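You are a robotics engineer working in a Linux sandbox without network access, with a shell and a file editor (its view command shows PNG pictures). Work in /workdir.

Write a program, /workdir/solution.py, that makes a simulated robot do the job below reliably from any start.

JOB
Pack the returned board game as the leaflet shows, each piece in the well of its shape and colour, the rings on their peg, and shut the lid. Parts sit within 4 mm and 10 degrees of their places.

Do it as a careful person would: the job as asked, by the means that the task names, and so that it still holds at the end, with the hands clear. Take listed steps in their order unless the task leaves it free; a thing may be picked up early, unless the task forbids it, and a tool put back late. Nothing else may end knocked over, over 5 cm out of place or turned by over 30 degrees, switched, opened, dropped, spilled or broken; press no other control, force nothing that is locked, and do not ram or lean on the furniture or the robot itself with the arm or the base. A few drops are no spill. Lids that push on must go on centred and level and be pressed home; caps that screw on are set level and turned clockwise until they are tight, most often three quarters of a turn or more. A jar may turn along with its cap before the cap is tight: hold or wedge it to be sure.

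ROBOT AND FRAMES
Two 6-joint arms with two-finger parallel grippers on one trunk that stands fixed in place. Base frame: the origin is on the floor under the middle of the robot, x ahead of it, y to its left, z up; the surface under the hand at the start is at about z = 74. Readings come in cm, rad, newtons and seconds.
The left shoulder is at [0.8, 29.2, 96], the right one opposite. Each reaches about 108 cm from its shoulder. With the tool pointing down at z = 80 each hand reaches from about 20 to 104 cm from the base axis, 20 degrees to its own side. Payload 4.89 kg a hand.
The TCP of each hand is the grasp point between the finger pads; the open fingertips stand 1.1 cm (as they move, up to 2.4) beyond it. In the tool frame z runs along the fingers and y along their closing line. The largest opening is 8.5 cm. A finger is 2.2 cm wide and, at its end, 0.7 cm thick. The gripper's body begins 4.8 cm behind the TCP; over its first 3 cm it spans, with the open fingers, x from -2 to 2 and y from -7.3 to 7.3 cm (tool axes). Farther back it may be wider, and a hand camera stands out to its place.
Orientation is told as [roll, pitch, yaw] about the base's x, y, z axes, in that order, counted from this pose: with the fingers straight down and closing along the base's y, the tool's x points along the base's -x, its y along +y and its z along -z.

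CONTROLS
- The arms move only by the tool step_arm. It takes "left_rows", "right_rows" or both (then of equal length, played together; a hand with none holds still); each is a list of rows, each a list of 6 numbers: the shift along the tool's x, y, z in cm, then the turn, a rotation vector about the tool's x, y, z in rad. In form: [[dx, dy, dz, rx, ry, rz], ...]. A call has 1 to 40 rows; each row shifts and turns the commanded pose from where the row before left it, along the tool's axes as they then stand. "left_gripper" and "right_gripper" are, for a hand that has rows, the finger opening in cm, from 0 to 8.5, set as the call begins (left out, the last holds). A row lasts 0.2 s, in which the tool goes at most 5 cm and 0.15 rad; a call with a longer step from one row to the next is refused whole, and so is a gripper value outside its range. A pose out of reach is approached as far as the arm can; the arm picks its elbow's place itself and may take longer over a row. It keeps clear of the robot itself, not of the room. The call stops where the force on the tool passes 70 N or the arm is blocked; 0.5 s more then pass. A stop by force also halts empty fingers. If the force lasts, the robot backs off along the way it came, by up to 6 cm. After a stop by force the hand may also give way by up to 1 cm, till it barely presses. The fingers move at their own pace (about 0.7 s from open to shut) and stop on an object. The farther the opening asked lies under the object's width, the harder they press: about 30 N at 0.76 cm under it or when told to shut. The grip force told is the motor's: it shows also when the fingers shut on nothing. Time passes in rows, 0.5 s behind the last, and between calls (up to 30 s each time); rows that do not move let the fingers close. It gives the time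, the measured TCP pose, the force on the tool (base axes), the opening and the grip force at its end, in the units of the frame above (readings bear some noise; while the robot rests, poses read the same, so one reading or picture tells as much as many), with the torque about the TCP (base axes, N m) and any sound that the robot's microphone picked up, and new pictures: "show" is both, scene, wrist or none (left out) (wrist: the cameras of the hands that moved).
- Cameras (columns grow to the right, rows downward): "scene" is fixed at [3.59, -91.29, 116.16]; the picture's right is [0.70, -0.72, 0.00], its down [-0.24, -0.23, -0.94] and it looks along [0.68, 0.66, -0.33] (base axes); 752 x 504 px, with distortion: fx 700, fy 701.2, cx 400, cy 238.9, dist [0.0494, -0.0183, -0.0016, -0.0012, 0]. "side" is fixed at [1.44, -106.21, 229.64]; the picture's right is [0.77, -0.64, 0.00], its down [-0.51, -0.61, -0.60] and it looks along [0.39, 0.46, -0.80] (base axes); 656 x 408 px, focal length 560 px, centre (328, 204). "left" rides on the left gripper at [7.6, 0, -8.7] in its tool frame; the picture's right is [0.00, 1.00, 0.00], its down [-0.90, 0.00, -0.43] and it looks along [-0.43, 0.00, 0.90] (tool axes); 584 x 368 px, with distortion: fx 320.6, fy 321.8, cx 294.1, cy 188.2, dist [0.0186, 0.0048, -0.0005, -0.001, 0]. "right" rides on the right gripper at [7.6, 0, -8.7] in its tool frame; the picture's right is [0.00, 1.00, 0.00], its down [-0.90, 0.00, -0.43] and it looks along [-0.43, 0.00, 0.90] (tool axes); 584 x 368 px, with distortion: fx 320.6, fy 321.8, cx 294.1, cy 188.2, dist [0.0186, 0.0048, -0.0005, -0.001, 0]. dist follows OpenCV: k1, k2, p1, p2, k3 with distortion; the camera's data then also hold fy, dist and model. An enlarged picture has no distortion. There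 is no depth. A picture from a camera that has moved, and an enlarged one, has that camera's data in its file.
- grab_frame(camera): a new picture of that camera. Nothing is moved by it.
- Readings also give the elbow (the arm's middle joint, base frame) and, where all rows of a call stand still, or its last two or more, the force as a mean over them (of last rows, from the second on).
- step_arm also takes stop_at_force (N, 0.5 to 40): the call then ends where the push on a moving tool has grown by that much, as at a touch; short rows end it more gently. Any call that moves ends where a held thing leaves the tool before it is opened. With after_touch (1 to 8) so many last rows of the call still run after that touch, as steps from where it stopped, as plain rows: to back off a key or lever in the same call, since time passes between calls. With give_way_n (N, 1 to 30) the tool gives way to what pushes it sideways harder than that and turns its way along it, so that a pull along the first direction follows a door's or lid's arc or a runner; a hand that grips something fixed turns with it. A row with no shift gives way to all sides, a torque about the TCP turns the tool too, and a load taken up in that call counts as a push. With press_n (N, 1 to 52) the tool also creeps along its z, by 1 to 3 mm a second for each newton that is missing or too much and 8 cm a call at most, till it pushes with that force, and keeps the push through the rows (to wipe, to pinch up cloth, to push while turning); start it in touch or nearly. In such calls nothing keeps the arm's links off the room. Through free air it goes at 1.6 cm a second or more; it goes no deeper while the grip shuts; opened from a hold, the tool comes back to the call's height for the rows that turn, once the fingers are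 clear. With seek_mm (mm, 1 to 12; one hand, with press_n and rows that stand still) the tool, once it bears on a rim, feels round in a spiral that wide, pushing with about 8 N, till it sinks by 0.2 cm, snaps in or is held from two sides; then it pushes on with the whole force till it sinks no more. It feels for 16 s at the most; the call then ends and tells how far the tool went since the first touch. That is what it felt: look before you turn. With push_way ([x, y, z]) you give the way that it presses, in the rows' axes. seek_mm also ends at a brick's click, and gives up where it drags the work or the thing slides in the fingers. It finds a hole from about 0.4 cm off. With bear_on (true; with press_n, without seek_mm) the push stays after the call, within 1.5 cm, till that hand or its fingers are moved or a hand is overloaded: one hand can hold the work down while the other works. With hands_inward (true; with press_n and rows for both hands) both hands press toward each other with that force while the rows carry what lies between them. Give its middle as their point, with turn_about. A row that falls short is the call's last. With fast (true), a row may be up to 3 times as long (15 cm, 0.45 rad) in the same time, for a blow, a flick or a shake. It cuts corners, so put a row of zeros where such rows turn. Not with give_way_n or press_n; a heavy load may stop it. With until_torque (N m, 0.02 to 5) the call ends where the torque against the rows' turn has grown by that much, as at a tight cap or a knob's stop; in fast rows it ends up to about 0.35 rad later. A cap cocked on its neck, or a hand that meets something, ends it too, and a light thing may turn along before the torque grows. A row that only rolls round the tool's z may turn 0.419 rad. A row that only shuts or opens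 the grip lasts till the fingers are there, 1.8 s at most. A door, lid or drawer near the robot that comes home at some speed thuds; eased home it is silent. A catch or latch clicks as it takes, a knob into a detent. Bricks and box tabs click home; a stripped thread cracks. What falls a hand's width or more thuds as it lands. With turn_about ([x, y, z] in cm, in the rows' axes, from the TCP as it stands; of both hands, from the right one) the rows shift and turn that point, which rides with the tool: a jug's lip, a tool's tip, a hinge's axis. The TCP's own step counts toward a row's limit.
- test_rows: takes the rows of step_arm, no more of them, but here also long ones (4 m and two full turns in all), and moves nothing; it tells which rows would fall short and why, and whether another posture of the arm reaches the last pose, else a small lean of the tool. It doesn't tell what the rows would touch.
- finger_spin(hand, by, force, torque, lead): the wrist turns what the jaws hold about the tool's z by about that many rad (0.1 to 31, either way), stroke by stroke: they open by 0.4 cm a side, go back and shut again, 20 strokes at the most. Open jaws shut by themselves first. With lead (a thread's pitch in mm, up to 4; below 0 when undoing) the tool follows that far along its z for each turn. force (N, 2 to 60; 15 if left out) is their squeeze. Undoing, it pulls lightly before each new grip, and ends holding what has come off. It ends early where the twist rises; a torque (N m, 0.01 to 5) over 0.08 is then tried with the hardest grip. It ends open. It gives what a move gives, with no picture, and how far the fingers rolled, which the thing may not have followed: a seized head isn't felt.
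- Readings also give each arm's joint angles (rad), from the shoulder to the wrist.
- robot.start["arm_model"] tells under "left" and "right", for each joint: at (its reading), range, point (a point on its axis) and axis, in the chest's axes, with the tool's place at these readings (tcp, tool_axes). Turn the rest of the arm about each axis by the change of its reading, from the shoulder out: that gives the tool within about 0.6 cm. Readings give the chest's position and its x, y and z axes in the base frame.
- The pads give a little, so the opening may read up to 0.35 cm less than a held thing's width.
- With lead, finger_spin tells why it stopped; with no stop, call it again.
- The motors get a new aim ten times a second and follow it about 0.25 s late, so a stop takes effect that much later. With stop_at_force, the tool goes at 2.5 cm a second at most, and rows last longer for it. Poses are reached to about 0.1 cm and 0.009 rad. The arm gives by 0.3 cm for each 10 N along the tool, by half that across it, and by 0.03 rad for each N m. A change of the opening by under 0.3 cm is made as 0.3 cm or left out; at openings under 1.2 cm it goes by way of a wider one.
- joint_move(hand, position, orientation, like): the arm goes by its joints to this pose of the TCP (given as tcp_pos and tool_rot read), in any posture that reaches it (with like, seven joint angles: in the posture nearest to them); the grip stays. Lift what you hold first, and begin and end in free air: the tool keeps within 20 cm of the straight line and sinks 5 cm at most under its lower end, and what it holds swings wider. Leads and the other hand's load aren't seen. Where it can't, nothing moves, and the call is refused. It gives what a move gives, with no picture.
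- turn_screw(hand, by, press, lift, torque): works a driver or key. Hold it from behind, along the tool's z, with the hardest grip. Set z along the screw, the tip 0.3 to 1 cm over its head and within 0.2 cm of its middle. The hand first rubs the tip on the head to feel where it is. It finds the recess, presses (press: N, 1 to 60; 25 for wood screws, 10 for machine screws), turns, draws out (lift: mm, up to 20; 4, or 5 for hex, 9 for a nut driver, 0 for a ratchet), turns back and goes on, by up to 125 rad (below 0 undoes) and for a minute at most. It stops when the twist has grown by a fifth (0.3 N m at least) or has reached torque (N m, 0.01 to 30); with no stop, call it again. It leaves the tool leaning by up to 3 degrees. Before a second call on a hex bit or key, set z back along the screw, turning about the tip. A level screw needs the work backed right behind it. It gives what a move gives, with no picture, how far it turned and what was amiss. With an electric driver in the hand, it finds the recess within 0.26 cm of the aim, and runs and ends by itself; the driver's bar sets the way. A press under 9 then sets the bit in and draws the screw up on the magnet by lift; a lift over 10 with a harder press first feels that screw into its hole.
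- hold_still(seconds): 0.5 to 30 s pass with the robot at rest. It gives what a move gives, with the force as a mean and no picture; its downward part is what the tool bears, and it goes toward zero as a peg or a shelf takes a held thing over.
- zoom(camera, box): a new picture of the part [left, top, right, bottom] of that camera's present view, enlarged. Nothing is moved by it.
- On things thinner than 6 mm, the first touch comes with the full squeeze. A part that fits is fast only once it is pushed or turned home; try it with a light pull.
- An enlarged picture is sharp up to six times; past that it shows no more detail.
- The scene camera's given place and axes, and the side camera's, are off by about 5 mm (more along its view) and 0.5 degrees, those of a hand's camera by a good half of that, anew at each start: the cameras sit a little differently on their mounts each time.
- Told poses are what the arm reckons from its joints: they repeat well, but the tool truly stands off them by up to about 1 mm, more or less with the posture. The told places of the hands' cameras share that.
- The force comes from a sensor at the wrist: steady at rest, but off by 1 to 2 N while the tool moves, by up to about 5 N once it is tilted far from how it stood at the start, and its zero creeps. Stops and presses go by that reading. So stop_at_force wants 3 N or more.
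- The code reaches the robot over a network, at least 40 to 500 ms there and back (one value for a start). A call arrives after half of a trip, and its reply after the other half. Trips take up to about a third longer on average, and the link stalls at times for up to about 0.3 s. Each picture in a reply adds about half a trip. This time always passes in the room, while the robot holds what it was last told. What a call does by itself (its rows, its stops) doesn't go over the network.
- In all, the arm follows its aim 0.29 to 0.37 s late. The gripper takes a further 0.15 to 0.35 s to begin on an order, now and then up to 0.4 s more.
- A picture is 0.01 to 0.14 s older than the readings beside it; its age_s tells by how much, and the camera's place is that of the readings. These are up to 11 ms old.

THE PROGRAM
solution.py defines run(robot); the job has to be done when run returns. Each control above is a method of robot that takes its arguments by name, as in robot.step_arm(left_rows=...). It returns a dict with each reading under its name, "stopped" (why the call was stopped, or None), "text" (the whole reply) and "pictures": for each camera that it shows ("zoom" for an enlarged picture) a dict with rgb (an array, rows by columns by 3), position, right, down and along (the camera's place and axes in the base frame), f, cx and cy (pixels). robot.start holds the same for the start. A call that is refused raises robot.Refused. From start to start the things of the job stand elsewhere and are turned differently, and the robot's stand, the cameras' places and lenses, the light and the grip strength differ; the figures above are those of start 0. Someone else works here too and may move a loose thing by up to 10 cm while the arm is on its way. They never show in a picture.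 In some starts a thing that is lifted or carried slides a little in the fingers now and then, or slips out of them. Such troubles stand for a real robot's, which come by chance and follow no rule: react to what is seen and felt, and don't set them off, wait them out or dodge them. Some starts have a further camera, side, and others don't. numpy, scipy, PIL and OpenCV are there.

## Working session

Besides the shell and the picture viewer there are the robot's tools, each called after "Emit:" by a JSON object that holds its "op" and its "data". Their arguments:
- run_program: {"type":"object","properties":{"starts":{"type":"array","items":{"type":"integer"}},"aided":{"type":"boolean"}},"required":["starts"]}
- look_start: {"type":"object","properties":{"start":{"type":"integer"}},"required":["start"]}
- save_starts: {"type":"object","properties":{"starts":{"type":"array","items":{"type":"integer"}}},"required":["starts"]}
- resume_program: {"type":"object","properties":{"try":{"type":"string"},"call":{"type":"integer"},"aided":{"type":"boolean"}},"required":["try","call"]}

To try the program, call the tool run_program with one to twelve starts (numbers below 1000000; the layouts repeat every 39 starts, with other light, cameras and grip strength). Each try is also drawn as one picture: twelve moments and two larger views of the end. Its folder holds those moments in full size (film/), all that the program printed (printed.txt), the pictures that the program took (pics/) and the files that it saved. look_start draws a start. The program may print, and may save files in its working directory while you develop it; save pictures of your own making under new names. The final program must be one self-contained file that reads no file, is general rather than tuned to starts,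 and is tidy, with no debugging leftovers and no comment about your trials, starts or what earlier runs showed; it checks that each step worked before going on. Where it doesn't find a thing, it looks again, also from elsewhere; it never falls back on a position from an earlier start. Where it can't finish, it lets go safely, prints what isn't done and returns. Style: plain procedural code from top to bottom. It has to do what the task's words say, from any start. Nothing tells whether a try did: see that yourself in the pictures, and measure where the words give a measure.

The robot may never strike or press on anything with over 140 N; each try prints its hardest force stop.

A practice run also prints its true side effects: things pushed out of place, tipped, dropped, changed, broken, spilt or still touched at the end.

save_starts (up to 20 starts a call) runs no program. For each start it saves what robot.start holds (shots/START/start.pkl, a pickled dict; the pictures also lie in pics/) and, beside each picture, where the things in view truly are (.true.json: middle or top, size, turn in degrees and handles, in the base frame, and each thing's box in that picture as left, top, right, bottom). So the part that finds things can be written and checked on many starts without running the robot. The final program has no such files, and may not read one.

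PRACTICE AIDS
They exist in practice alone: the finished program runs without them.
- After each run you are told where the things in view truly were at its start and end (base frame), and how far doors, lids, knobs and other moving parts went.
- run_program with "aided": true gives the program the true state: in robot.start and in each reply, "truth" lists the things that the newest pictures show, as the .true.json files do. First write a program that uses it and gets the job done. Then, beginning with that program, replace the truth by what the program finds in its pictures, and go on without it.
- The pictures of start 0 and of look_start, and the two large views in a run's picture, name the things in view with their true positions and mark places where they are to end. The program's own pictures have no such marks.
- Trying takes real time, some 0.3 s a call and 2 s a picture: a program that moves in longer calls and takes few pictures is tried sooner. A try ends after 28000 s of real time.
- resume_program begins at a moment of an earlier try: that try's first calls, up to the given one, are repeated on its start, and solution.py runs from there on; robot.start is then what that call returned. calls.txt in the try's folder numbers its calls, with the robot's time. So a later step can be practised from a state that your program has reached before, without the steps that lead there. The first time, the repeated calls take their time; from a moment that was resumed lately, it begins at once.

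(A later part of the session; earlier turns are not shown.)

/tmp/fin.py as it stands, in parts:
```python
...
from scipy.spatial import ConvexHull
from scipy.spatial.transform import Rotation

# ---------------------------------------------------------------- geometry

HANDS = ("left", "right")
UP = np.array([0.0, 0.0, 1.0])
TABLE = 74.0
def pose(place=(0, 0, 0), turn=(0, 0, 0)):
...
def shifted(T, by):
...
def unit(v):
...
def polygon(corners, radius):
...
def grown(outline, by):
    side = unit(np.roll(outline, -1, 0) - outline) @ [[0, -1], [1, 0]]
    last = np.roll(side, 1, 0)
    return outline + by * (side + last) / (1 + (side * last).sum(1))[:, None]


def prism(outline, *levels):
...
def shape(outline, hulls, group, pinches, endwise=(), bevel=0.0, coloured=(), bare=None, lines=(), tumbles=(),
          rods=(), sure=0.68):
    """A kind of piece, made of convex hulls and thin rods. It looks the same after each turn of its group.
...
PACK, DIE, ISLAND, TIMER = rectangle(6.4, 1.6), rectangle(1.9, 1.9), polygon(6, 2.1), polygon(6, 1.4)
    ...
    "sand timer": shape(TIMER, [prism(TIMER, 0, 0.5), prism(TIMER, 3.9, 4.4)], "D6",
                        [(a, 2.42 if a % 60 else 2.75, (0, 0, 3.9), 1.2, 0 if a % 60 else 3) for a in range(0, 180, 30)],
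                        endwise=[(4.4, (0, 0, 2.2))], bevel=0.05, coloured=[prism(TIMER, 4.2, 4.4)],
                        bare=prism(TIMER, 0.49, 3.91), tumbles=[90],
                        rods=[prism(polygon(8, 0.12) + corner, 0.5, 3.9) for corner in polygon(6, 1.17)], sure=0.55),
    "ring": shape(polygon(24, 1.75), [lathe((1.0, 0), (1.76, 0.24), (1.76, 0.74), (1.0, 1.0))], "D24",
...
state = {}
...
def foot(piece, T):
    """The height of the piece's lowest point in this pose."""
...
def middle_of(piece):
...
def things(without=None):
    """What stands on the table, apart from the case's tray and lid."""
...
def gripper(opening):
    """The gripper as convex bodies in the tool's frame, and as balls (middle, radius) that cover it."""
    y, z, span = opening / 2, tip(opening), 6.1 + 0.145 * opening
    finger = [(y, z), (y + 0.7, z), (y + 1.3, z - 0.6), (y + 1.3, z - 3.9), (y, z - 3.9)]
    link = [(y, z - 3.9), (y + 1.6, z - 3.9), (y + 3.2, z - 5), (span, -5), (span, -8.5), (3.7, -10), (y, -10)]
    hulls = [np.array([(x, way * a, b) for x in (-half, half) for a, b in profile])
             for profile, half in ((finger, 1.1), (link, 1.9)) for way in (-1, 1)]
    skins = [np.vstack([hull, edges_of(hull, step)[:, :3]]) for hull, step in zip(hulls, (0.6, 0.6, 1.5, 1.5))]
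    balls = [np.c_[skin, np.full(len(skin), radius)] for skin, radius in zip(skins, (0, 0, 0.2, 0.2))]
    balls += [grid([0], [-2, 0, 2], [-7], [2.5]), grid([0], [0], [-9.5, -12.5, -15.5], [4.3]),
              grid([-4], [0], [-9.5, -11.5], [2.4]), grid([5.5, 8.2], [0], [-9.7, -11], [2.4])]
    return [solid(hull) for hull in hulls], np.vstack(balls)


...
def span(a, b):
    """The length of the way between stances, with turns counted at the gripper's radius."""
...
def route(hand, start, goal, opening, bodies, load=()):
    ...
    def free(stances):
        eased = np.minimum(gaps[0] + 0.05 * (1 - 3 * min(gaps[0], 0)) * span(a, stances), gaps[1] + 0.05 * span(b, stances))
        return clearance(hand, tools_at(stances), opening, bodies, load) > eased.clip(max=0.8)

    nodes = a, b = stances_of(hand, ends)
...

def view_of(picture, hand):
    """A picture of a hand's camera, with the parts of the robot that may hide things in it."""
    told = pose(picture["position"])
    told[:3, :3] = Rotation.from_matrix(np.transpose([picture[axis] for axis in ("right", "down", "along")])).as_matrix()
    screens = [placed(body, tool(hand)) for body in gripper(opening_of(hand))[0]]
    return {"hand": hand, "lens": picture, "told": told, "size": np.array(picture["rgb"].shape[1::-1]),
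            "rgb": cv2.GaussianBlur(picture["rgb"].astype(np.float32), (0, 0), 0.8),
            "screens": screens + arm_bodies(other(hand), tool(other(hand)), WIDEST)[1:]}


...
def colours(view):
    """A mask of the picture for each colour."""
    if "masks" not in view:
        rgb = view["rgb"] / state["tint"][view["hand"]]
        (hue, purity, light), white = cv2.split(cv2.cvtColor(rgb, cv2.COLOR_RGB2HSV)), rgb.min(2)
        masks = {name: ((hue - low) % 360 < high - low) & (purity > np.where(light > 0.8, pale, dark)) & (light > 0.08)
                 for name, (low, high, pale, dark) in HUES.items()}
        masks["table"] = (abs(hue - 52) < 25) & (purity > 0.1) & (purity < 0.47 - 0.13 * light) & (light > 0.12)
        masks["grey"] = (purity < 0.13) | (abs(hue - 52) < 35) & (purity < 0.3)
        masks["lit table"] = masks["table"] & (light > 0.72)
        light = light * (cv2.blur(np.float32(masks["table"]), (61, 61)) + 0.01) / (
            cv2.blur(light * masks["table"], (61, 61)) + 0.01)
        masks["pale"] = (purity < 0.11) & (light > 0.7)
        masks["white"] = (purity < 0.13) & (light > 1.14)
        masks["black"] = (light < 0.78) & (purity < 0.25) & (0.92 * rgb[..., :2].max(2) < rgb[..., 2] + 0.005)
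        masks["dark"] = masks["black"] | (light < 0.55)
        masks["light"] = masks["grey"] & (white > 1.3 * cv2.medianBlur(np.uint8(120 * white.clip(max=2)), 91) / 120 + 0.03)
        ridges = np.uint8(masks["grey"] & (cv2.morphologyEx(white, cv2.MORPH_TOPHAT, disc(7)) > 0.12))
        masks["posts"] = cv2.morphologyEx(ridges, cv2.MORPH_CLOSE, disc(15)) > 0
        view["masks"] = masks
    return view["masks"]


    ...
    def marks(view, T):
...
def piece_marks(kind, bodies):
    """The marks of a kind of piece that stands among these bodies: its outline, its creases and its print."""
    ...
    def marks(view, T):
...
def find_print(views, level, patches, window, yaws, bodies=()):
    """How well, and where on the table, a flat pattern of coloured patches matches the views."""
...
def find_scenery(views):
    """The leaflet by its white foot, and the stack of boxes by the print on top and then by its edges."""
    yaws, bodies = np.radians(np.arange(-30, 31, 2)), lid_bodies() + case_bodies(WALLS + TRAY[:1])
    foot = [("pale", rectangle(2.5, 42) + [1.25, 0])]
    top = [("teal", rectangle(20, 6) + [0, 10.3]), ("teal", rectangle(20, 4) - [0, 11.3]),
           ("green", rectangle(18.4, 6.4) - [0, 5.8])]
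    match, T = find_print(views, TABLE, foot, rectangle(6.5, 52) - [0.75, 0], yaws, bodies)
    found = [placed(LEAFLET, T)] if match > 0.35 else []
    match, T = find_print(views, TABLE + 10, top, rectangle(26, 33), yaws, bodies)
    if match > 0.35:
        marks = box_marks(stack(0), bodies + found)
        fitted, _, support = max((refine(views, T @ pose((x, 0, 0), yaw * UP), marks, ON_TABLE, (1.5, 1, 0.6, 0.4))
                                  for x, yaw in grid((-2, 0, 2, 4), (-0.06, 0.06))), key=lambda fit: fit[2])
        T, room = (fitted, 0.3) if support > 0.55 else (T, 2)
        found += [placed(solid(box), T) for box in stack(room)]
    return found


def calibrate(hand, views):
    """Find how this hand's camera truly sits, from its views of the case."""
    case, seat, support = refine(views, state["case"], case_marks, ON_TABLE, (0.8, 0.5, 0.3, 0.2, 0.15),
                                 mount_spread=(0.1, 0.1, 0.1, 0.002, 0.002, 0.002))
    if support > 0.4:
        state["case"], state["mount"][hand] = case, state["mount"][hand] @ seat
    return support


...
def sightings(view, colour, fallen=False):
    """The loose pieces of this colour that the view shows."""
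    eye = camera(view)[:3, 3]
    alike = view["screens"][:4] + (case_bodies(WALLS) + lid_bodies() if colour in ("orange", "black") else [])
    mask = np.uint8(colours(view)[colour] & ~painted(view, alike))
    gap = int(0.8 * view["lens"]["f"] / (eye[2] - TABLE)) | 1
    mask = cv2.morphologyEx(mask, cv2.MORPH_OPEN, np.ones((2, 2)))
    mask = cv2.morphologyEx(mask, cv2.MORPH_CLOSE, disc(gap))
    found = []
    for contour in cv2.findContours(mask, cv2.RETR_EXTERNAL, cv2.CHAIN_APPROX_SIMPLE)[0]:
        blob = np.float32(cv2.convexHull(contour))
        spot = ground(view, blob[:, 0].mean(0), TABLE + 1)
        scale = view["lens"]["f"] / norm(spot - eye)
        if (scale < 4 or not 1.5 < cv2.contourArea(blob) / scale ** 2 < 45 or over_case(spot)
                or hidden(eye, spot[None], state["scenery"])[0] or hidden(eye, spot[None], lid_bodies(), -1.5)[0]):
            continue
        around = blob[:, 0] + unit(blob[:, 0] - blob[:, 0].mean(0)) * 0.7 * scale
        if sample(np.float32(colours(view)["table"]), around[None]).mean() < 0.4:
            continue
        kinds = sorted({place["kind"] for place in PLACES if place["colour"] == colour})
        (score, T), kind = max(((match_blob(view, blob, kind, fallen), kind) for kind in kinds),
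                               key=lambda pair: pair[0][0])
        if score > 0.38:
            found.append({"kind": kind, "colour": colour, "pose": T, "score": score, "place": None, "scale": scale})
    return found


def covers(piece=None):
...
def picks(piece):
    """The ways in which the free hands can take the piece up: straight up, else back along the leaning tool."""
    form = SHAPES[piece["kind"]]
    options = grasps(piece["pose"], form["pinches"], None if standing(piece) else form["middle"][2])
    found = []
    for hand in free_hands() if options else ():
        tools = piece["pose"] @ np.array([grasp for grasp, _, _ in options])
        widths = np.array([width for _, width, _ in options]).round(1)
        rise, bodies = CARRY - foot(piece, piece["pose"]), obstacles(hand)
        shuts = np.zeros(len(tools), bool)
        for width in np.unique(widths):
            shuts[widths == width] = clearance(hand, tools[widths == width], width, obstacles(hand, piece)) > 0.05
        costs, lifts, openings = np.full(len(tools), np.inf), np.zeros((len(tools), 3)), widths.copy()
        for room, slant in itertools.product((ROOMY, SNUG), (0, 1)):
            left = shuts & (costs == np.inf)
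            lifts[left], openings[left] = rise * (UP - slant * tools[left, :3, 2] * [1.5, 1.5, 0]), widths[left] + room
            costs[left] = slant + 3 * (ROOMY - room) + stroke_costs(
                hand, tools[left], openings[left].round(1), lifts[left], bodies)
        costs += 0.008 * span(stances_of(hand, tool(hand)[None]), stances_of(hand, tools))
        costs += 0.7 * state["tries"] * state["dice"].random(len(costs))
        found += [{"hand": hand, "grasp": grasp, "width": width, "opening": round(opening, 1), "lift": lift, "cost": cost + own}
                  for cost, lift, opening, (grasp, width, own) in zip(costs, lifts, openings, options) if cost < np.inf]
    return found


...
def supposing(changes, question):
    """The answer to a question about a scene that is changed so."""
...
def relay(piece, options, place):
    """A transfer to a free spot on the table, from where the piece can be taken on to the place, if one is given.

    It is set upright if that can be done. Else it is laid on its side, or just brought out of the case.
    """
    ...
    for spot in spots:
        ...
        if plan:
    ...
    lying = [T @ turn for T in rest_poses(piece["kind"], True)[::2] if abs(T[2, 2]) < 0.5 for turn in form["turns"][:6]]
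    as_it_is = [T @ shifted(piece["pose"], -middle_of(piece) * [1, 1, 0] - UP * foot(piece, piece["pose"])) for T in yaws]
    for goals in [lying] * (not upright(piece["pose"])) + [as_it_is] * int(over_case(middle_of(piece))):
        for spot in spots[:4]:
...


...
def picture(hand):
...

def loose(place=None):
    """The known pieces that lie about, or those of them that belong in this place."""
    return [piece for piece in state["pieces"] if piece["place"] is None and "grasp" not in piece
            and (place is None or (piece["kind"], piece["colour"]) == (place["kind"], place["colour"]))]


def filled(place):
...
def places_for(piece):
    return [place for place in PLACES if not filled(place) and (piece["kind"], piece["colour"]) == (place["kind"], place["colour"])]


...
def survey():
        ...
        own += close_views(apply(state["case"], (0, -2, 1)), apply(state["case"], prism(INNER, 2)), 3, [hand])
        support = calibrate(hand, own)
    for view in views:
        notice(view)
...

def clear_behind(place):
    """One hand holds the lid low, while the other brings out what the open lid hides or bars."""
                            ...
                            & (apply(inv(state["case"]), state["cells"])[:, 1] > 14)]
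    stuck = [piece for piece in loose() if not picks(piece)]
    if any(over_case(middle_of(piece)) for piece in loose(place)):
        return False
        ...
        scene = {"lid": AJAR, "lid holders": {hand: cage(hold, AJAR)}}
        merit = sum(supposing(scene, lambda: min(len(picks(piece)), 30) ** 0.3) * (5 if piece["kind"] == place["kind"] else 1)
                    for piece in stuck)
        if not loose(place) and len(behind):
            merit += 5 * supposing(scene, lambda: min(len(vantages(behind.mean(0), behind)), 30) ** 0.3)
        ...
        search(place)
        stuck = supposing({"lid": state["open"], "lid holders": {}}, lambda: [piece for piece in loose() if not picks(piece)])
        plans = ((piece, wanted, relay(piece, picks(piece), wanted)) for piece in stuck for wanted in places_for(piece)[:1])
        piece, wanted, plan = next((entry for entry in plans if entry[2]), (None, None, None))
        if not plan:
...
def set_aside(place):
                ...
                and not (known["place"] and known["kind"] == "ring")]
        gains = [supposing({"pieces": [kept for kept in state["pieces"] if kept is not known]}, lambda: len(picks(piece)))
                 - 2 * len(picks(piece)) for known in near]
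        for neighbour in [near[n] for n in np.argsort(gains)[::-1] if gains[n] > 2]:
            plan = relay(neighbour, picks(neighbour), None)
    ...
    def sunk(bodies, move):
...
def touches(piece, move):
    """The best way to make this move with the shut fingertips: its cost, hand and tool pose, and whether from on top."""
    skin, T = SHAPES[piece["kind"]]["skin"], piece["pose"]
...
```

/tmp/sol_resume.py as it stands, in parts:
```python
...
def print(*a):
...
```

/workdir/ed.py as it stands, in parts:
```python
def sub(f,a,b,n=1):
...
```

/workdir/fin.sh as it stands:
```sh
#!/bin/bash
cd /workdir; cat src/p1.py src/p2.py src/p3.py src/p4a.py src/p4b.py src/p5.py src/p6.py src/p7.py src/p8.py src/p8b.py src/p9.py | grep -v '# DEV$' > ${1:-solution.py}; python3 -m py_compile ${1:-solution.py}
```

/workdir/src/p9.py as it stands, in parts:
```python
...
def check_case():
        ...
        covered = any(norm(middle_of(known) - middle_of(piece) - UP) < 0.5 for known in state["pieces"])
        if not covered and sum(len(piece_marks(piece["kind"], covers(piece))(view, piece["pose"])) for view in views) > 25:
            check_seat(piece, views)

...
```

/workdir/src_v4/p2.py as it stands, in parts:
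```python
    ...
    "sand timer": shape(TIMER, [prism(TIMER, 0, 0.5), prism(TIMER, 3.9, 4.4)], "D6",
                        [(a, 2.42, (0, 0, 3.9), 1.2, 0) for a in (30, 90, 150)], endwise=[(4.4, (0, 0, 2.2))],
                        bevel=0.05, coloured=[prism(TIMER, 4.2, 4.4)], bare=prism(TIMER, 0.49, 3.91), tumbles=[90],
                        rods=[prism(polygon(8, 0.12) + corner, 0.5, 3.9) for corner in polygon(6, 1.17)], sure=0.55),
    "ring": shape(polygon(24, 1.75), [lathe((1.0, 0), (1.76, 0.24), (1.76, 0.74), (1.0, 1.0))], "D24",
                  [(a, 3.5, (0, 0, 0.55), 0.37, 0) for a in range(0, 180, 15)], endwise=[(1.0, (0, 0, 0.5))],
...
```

```bash
cd /workdir && python3 - <<'E'
from ed import *
sub('p1.py','''    side = unit(np.roll(outline, -1, 0) - outline) @ [[0, -1], [1, 0]]
    last = np.roll(side, 1, 0)
    return outline + by * (side + last) / (1 + (side * last).sum(1))[:, None]''','''    normals = unit(np.roll(outline, -1, 0) - outline) @ [[0, -1], [1, 0]]
    last = np.roll(normals, 1, 0)
    return outline + by * (normals + last) / (1 + (normals * last).sum(1))[:, None]''')
sub('p3.py',"y, z, span = opening / 2,","y, z, knuckle = opening / 2,")
sub('p3.py',"    link = [(y, z - 3.9), (y + 1.6, z - 3.9), (y + 3.2, z - 5), (span, -5), (span, -8.5), (3.7, -10), (y, -10)]","    link = [(y, z - 3.9), (y + 1.6, z - 3.9), (y + 3.2, z - 5), (knuckle, -5), (knuckle, -8.5), (3.7, -10), (y, -10)]")
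sub('p4a.py','''def view_of(picture, hand):
    """A picture of a hand's camera, with the parts of the robot that may hide things in it."""
    told = pose(picture["position"])
    told[:3, :3] = Rotation.from_matrix(np.transpose([picture[axis] for axis in ("right", "down", "along")])).as_matrix()
''','''def view_of(shot, hand):
    """A picture of a hand's camera, with the parts of the robot that may hide things in it."""
    told = pose(shot["position"])
    told[:3, :3] = Rotation.from_matrix(np.transpose([shot[axis] for axis in ("right", "down", "along")])).as_matrix()
''')
sub('p4a.py','''"lens": picture, "told": told, "size": np.array(picture["rgb"].shape[1::-1]),
            "rgb": cv2.GaussianBlur(picture["rgb"]''','''"lens": shot, "told": told, "size": np.array(shot["rgb"].shape[1::-1]),
            "rgb": cv2.GaussianBlur(shot["rgb"]''')
sub('p4a.py','''    foot = [("pale",''','''    strip = [("pale",''')
sub('p4a.py',"find_print(views, TABLE, foot,","find_print(views, TABLE, strip,")
sub('p6.py','''        support = calibrate(hand, own)
        print("calibrated", hand, len(own), round(support, 2), state["mount"][hand][:3, 3].round(2))  # DEV''','''        calibrate(hand, own)
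        print("calibrated", hand, len(own), state["mount"][hand][:3, 3].round(2))  # DEV''')
sub('p4a.py','''state["mount"][hand] @ seat
    return support
''','''state["mount"][hand] @ seat
''')
sub('p2.py','''[(a, 2.42 if a % 60 else 2.75, (0, 0, 3.9), 1.2, 0 if a % 60 else 3) for a in range(0, 180, 30)],
                        endwise=[(4.4, (0, 0, 2.2))], bevel=0.05, coloured=[prism(TIMER, 4.2, 4.4)],
                        bare=prism(TIMER, 0.49, 3.91), tumbles=[90],
''','''[(a, 2.42, (0, 0, 3.9), 1.2, 0) for a in (30, 90, 150)]
                        + [(a, 2.75, (0, 0, 3.9), 1.2, 3) for a in (0, 60, 120)], endwise=[(4.4, (0, 0, 2.2))],
                        bevel=0.05, coloured=[prism(TIMER, 4.2, 4.4)], bare=prism(TIMER, 0.49, 3.91), tumbles=[90],
''')
sub('p3.py','''        eased = np.minimum(gaps[0] + 0.05 * (1 - 3 * min(gaps[0], 0)) * span(a, stances), gaps[1] + 0.05 * span(b, stances))
''','''        eased = np.minimum(gaps[0] + 0.05 * (1 - 3 * min(gaps[0], 0)) * span(a, stances),
                           gaps[1] + 0.05 * span(b, stances))
''')
sub('p4a.py','''        masks["light"] = masks["grey"] & (white > 1.3 * cv2.medianBlur(np.uint8(120 * white.clip(max=2)), 91) / 120 + 0.03)
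''','''        around = cv2.medianBlur(np.uint8(120 * white.clip(max=2)), 91) / 120
        masks["light"] = masks["grey"] & (white > 1.3 * around + 0.03)
''')
sub('p5.py','''        found += [{"hand": hand, "grasp": grasp, "width": width, "opening": round(opening, 1), "lift": lift, "cost": cost + own}
                  for cost, lift, opening, (grasp, width, own) in zip(costs, lifts, openings, options) if cost < np.inf]
''','''        for cost, lift, opening, (grasp, width, own) in zip(costs, lifts, openings.round(1), options):
            if cost < np.inf:
                found.append({"hand": hand, "grasp": grasp, "width": width, "opening": opening, "lift": lift,
                              "cost": cost + own})
''')
sub('p5.py','''    as_it_is = [T @ shifted(piece["pose"], -middle_of(piece) * [1, 1, 0] - UP * foot(piece, piece["pose"])) for T in yaws]
''','''    centred = shifted(piece["pose"], -middle_of(piece) * [1, 1, 0] - UP * foot(piece, piece["pose"]))
    as_it_is = [T @ centred for T in yaws]
''')
sub('p6.py','''def loose(place=None):
    """The known pieces that lie about, or those of them that belong in this place."""
    return [piece for piece in state["pieces"] if piece["place"] is None and "grasp" not in piece
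            and (place is None or (piece["kind"], piece["colour"]) == (place["kind"], place["colour"]))]
''','''def belongs(piece, place):
    return (piece["kind"], piece["colour"]) == (place["kind"], place["colour"])


def loose(place=None):
    """The known pieces that lie about, or those of them that belong in this place."""
    return [piece for piece in state["pieces"]
            if piece["place"] is None and "grasp" not in piece and (place is None or belongs(piece, place))]
''')
sub('p6.py','''if not filled(place) and (piece["kind"], piece["colour"]) == (place["kind"], place["colour"])]''','''if not filled(place) and belongs(piece, place)]''')
sub('p8.py','''        merit = sum(supposing(scene, lambda: min(len(picks(piece)), 30) ** 0.3) * (5 if piece["kind"] == place["kind"] else 1)
                    for piece in stuck)
''','''        merit = sum(supposing(scene, lambda: min(len(picks(piece)), 30) ** 0.3)
                    * (5 if piece["kind"] == place["kind"] else 1) for piece in stuck)
''')
sub('p8.py','''        stuck = supposing({"lid": state["open"], "lid holders": {}}, lambda: [piece for piece in loose() if not picks(piece)])
        plans = ((piece, wanted, relay(piece, picks(piece), wanted)) for piece in stuck for wanted in places_for(piece)[:1])
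''','''        stuck = supposing({"lid": state["open"], "lid holders": {}}, barred_pieces)
        plans = ((piece, wanted, relay(piece, picks(piece), wanted))
                 for piece in stuck for wanted in places_for(piece)[:1])
''')
sub('p8.py','''    stuck = [piece for piece in loose() if not picks(piece)]
''','''    stuck = barred_pieces()
''')
sub('p8.py','''def clear_behind(place):''','''def barred_pieces():
    return [piece for piece in loose() if not picks(piece)]


def clear_behind(place):''')
sub('p8b.py','''        gains = [supposing({"pieces": [kept for kept in state["pieces"] if kept is not known]}, lambda: len(picks(piece)))
                 - 2 * len(picks(piece)) for known in near]
''','''        gains = [supposing({"pieces": [kept for kept in state["pieces"] if kept is not known]},
                           lambda: len(picks(piece))) - 2 * len(picks(piece)) for known in near]
''')
sub('p8b.py','''    found = []
    for way in prism(polygon(12, 1), 0) @ state["case"][:3, :3].T:
        lengths = list(itertools.takewhile(lambda length: sunk(things(piece), length * way) < sunk(things(piece), 0) + 0.04,
''','''    found, bearable = [], sunk(things(piece), 0) + 0.04
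    for way in prism(polygon(12, 1), 0) @ state["case"][:3, :3].T:
        lengths = list(itertools.takewhile(lambda length: sunk(things(piece), length * way) < bearable,
''')
sub('p8b.py','''"""The best way to make this move with the shut fingertips: its cost, hand and tool pose, and whether from on top."""''','''"""The best way to make this move with the shut fingertips: its cost, hand and tool pose, and if from on top."""''')
sub('p9.py','''        if not covered and sum(len(piece_marks(piece["kind"], covers(piece))(view, piece["pose"])) for view in views) > 25:
''','''        marks = piece_marks(piece["kind"], covers(piece))
        if not covered and sum(len(marks(view, piece["pose"])) for view in views) > 25:
''')
sub('p1.py',"import Rotation\n\n# ---","import Rotation\n\n\n# ---")
s=open('/workdir/src/p4b.py').read(); open('/workdir/src/p4b.py','w').write(s.rstrip('\n')+'\n\n\n')
E
./fin.sh /tmp/fin.py; python3 lint.py /tmp/fin.py; DROPS=0.3 BUDGET=1200 ./mk.sh
```

```text
2063 lines
```

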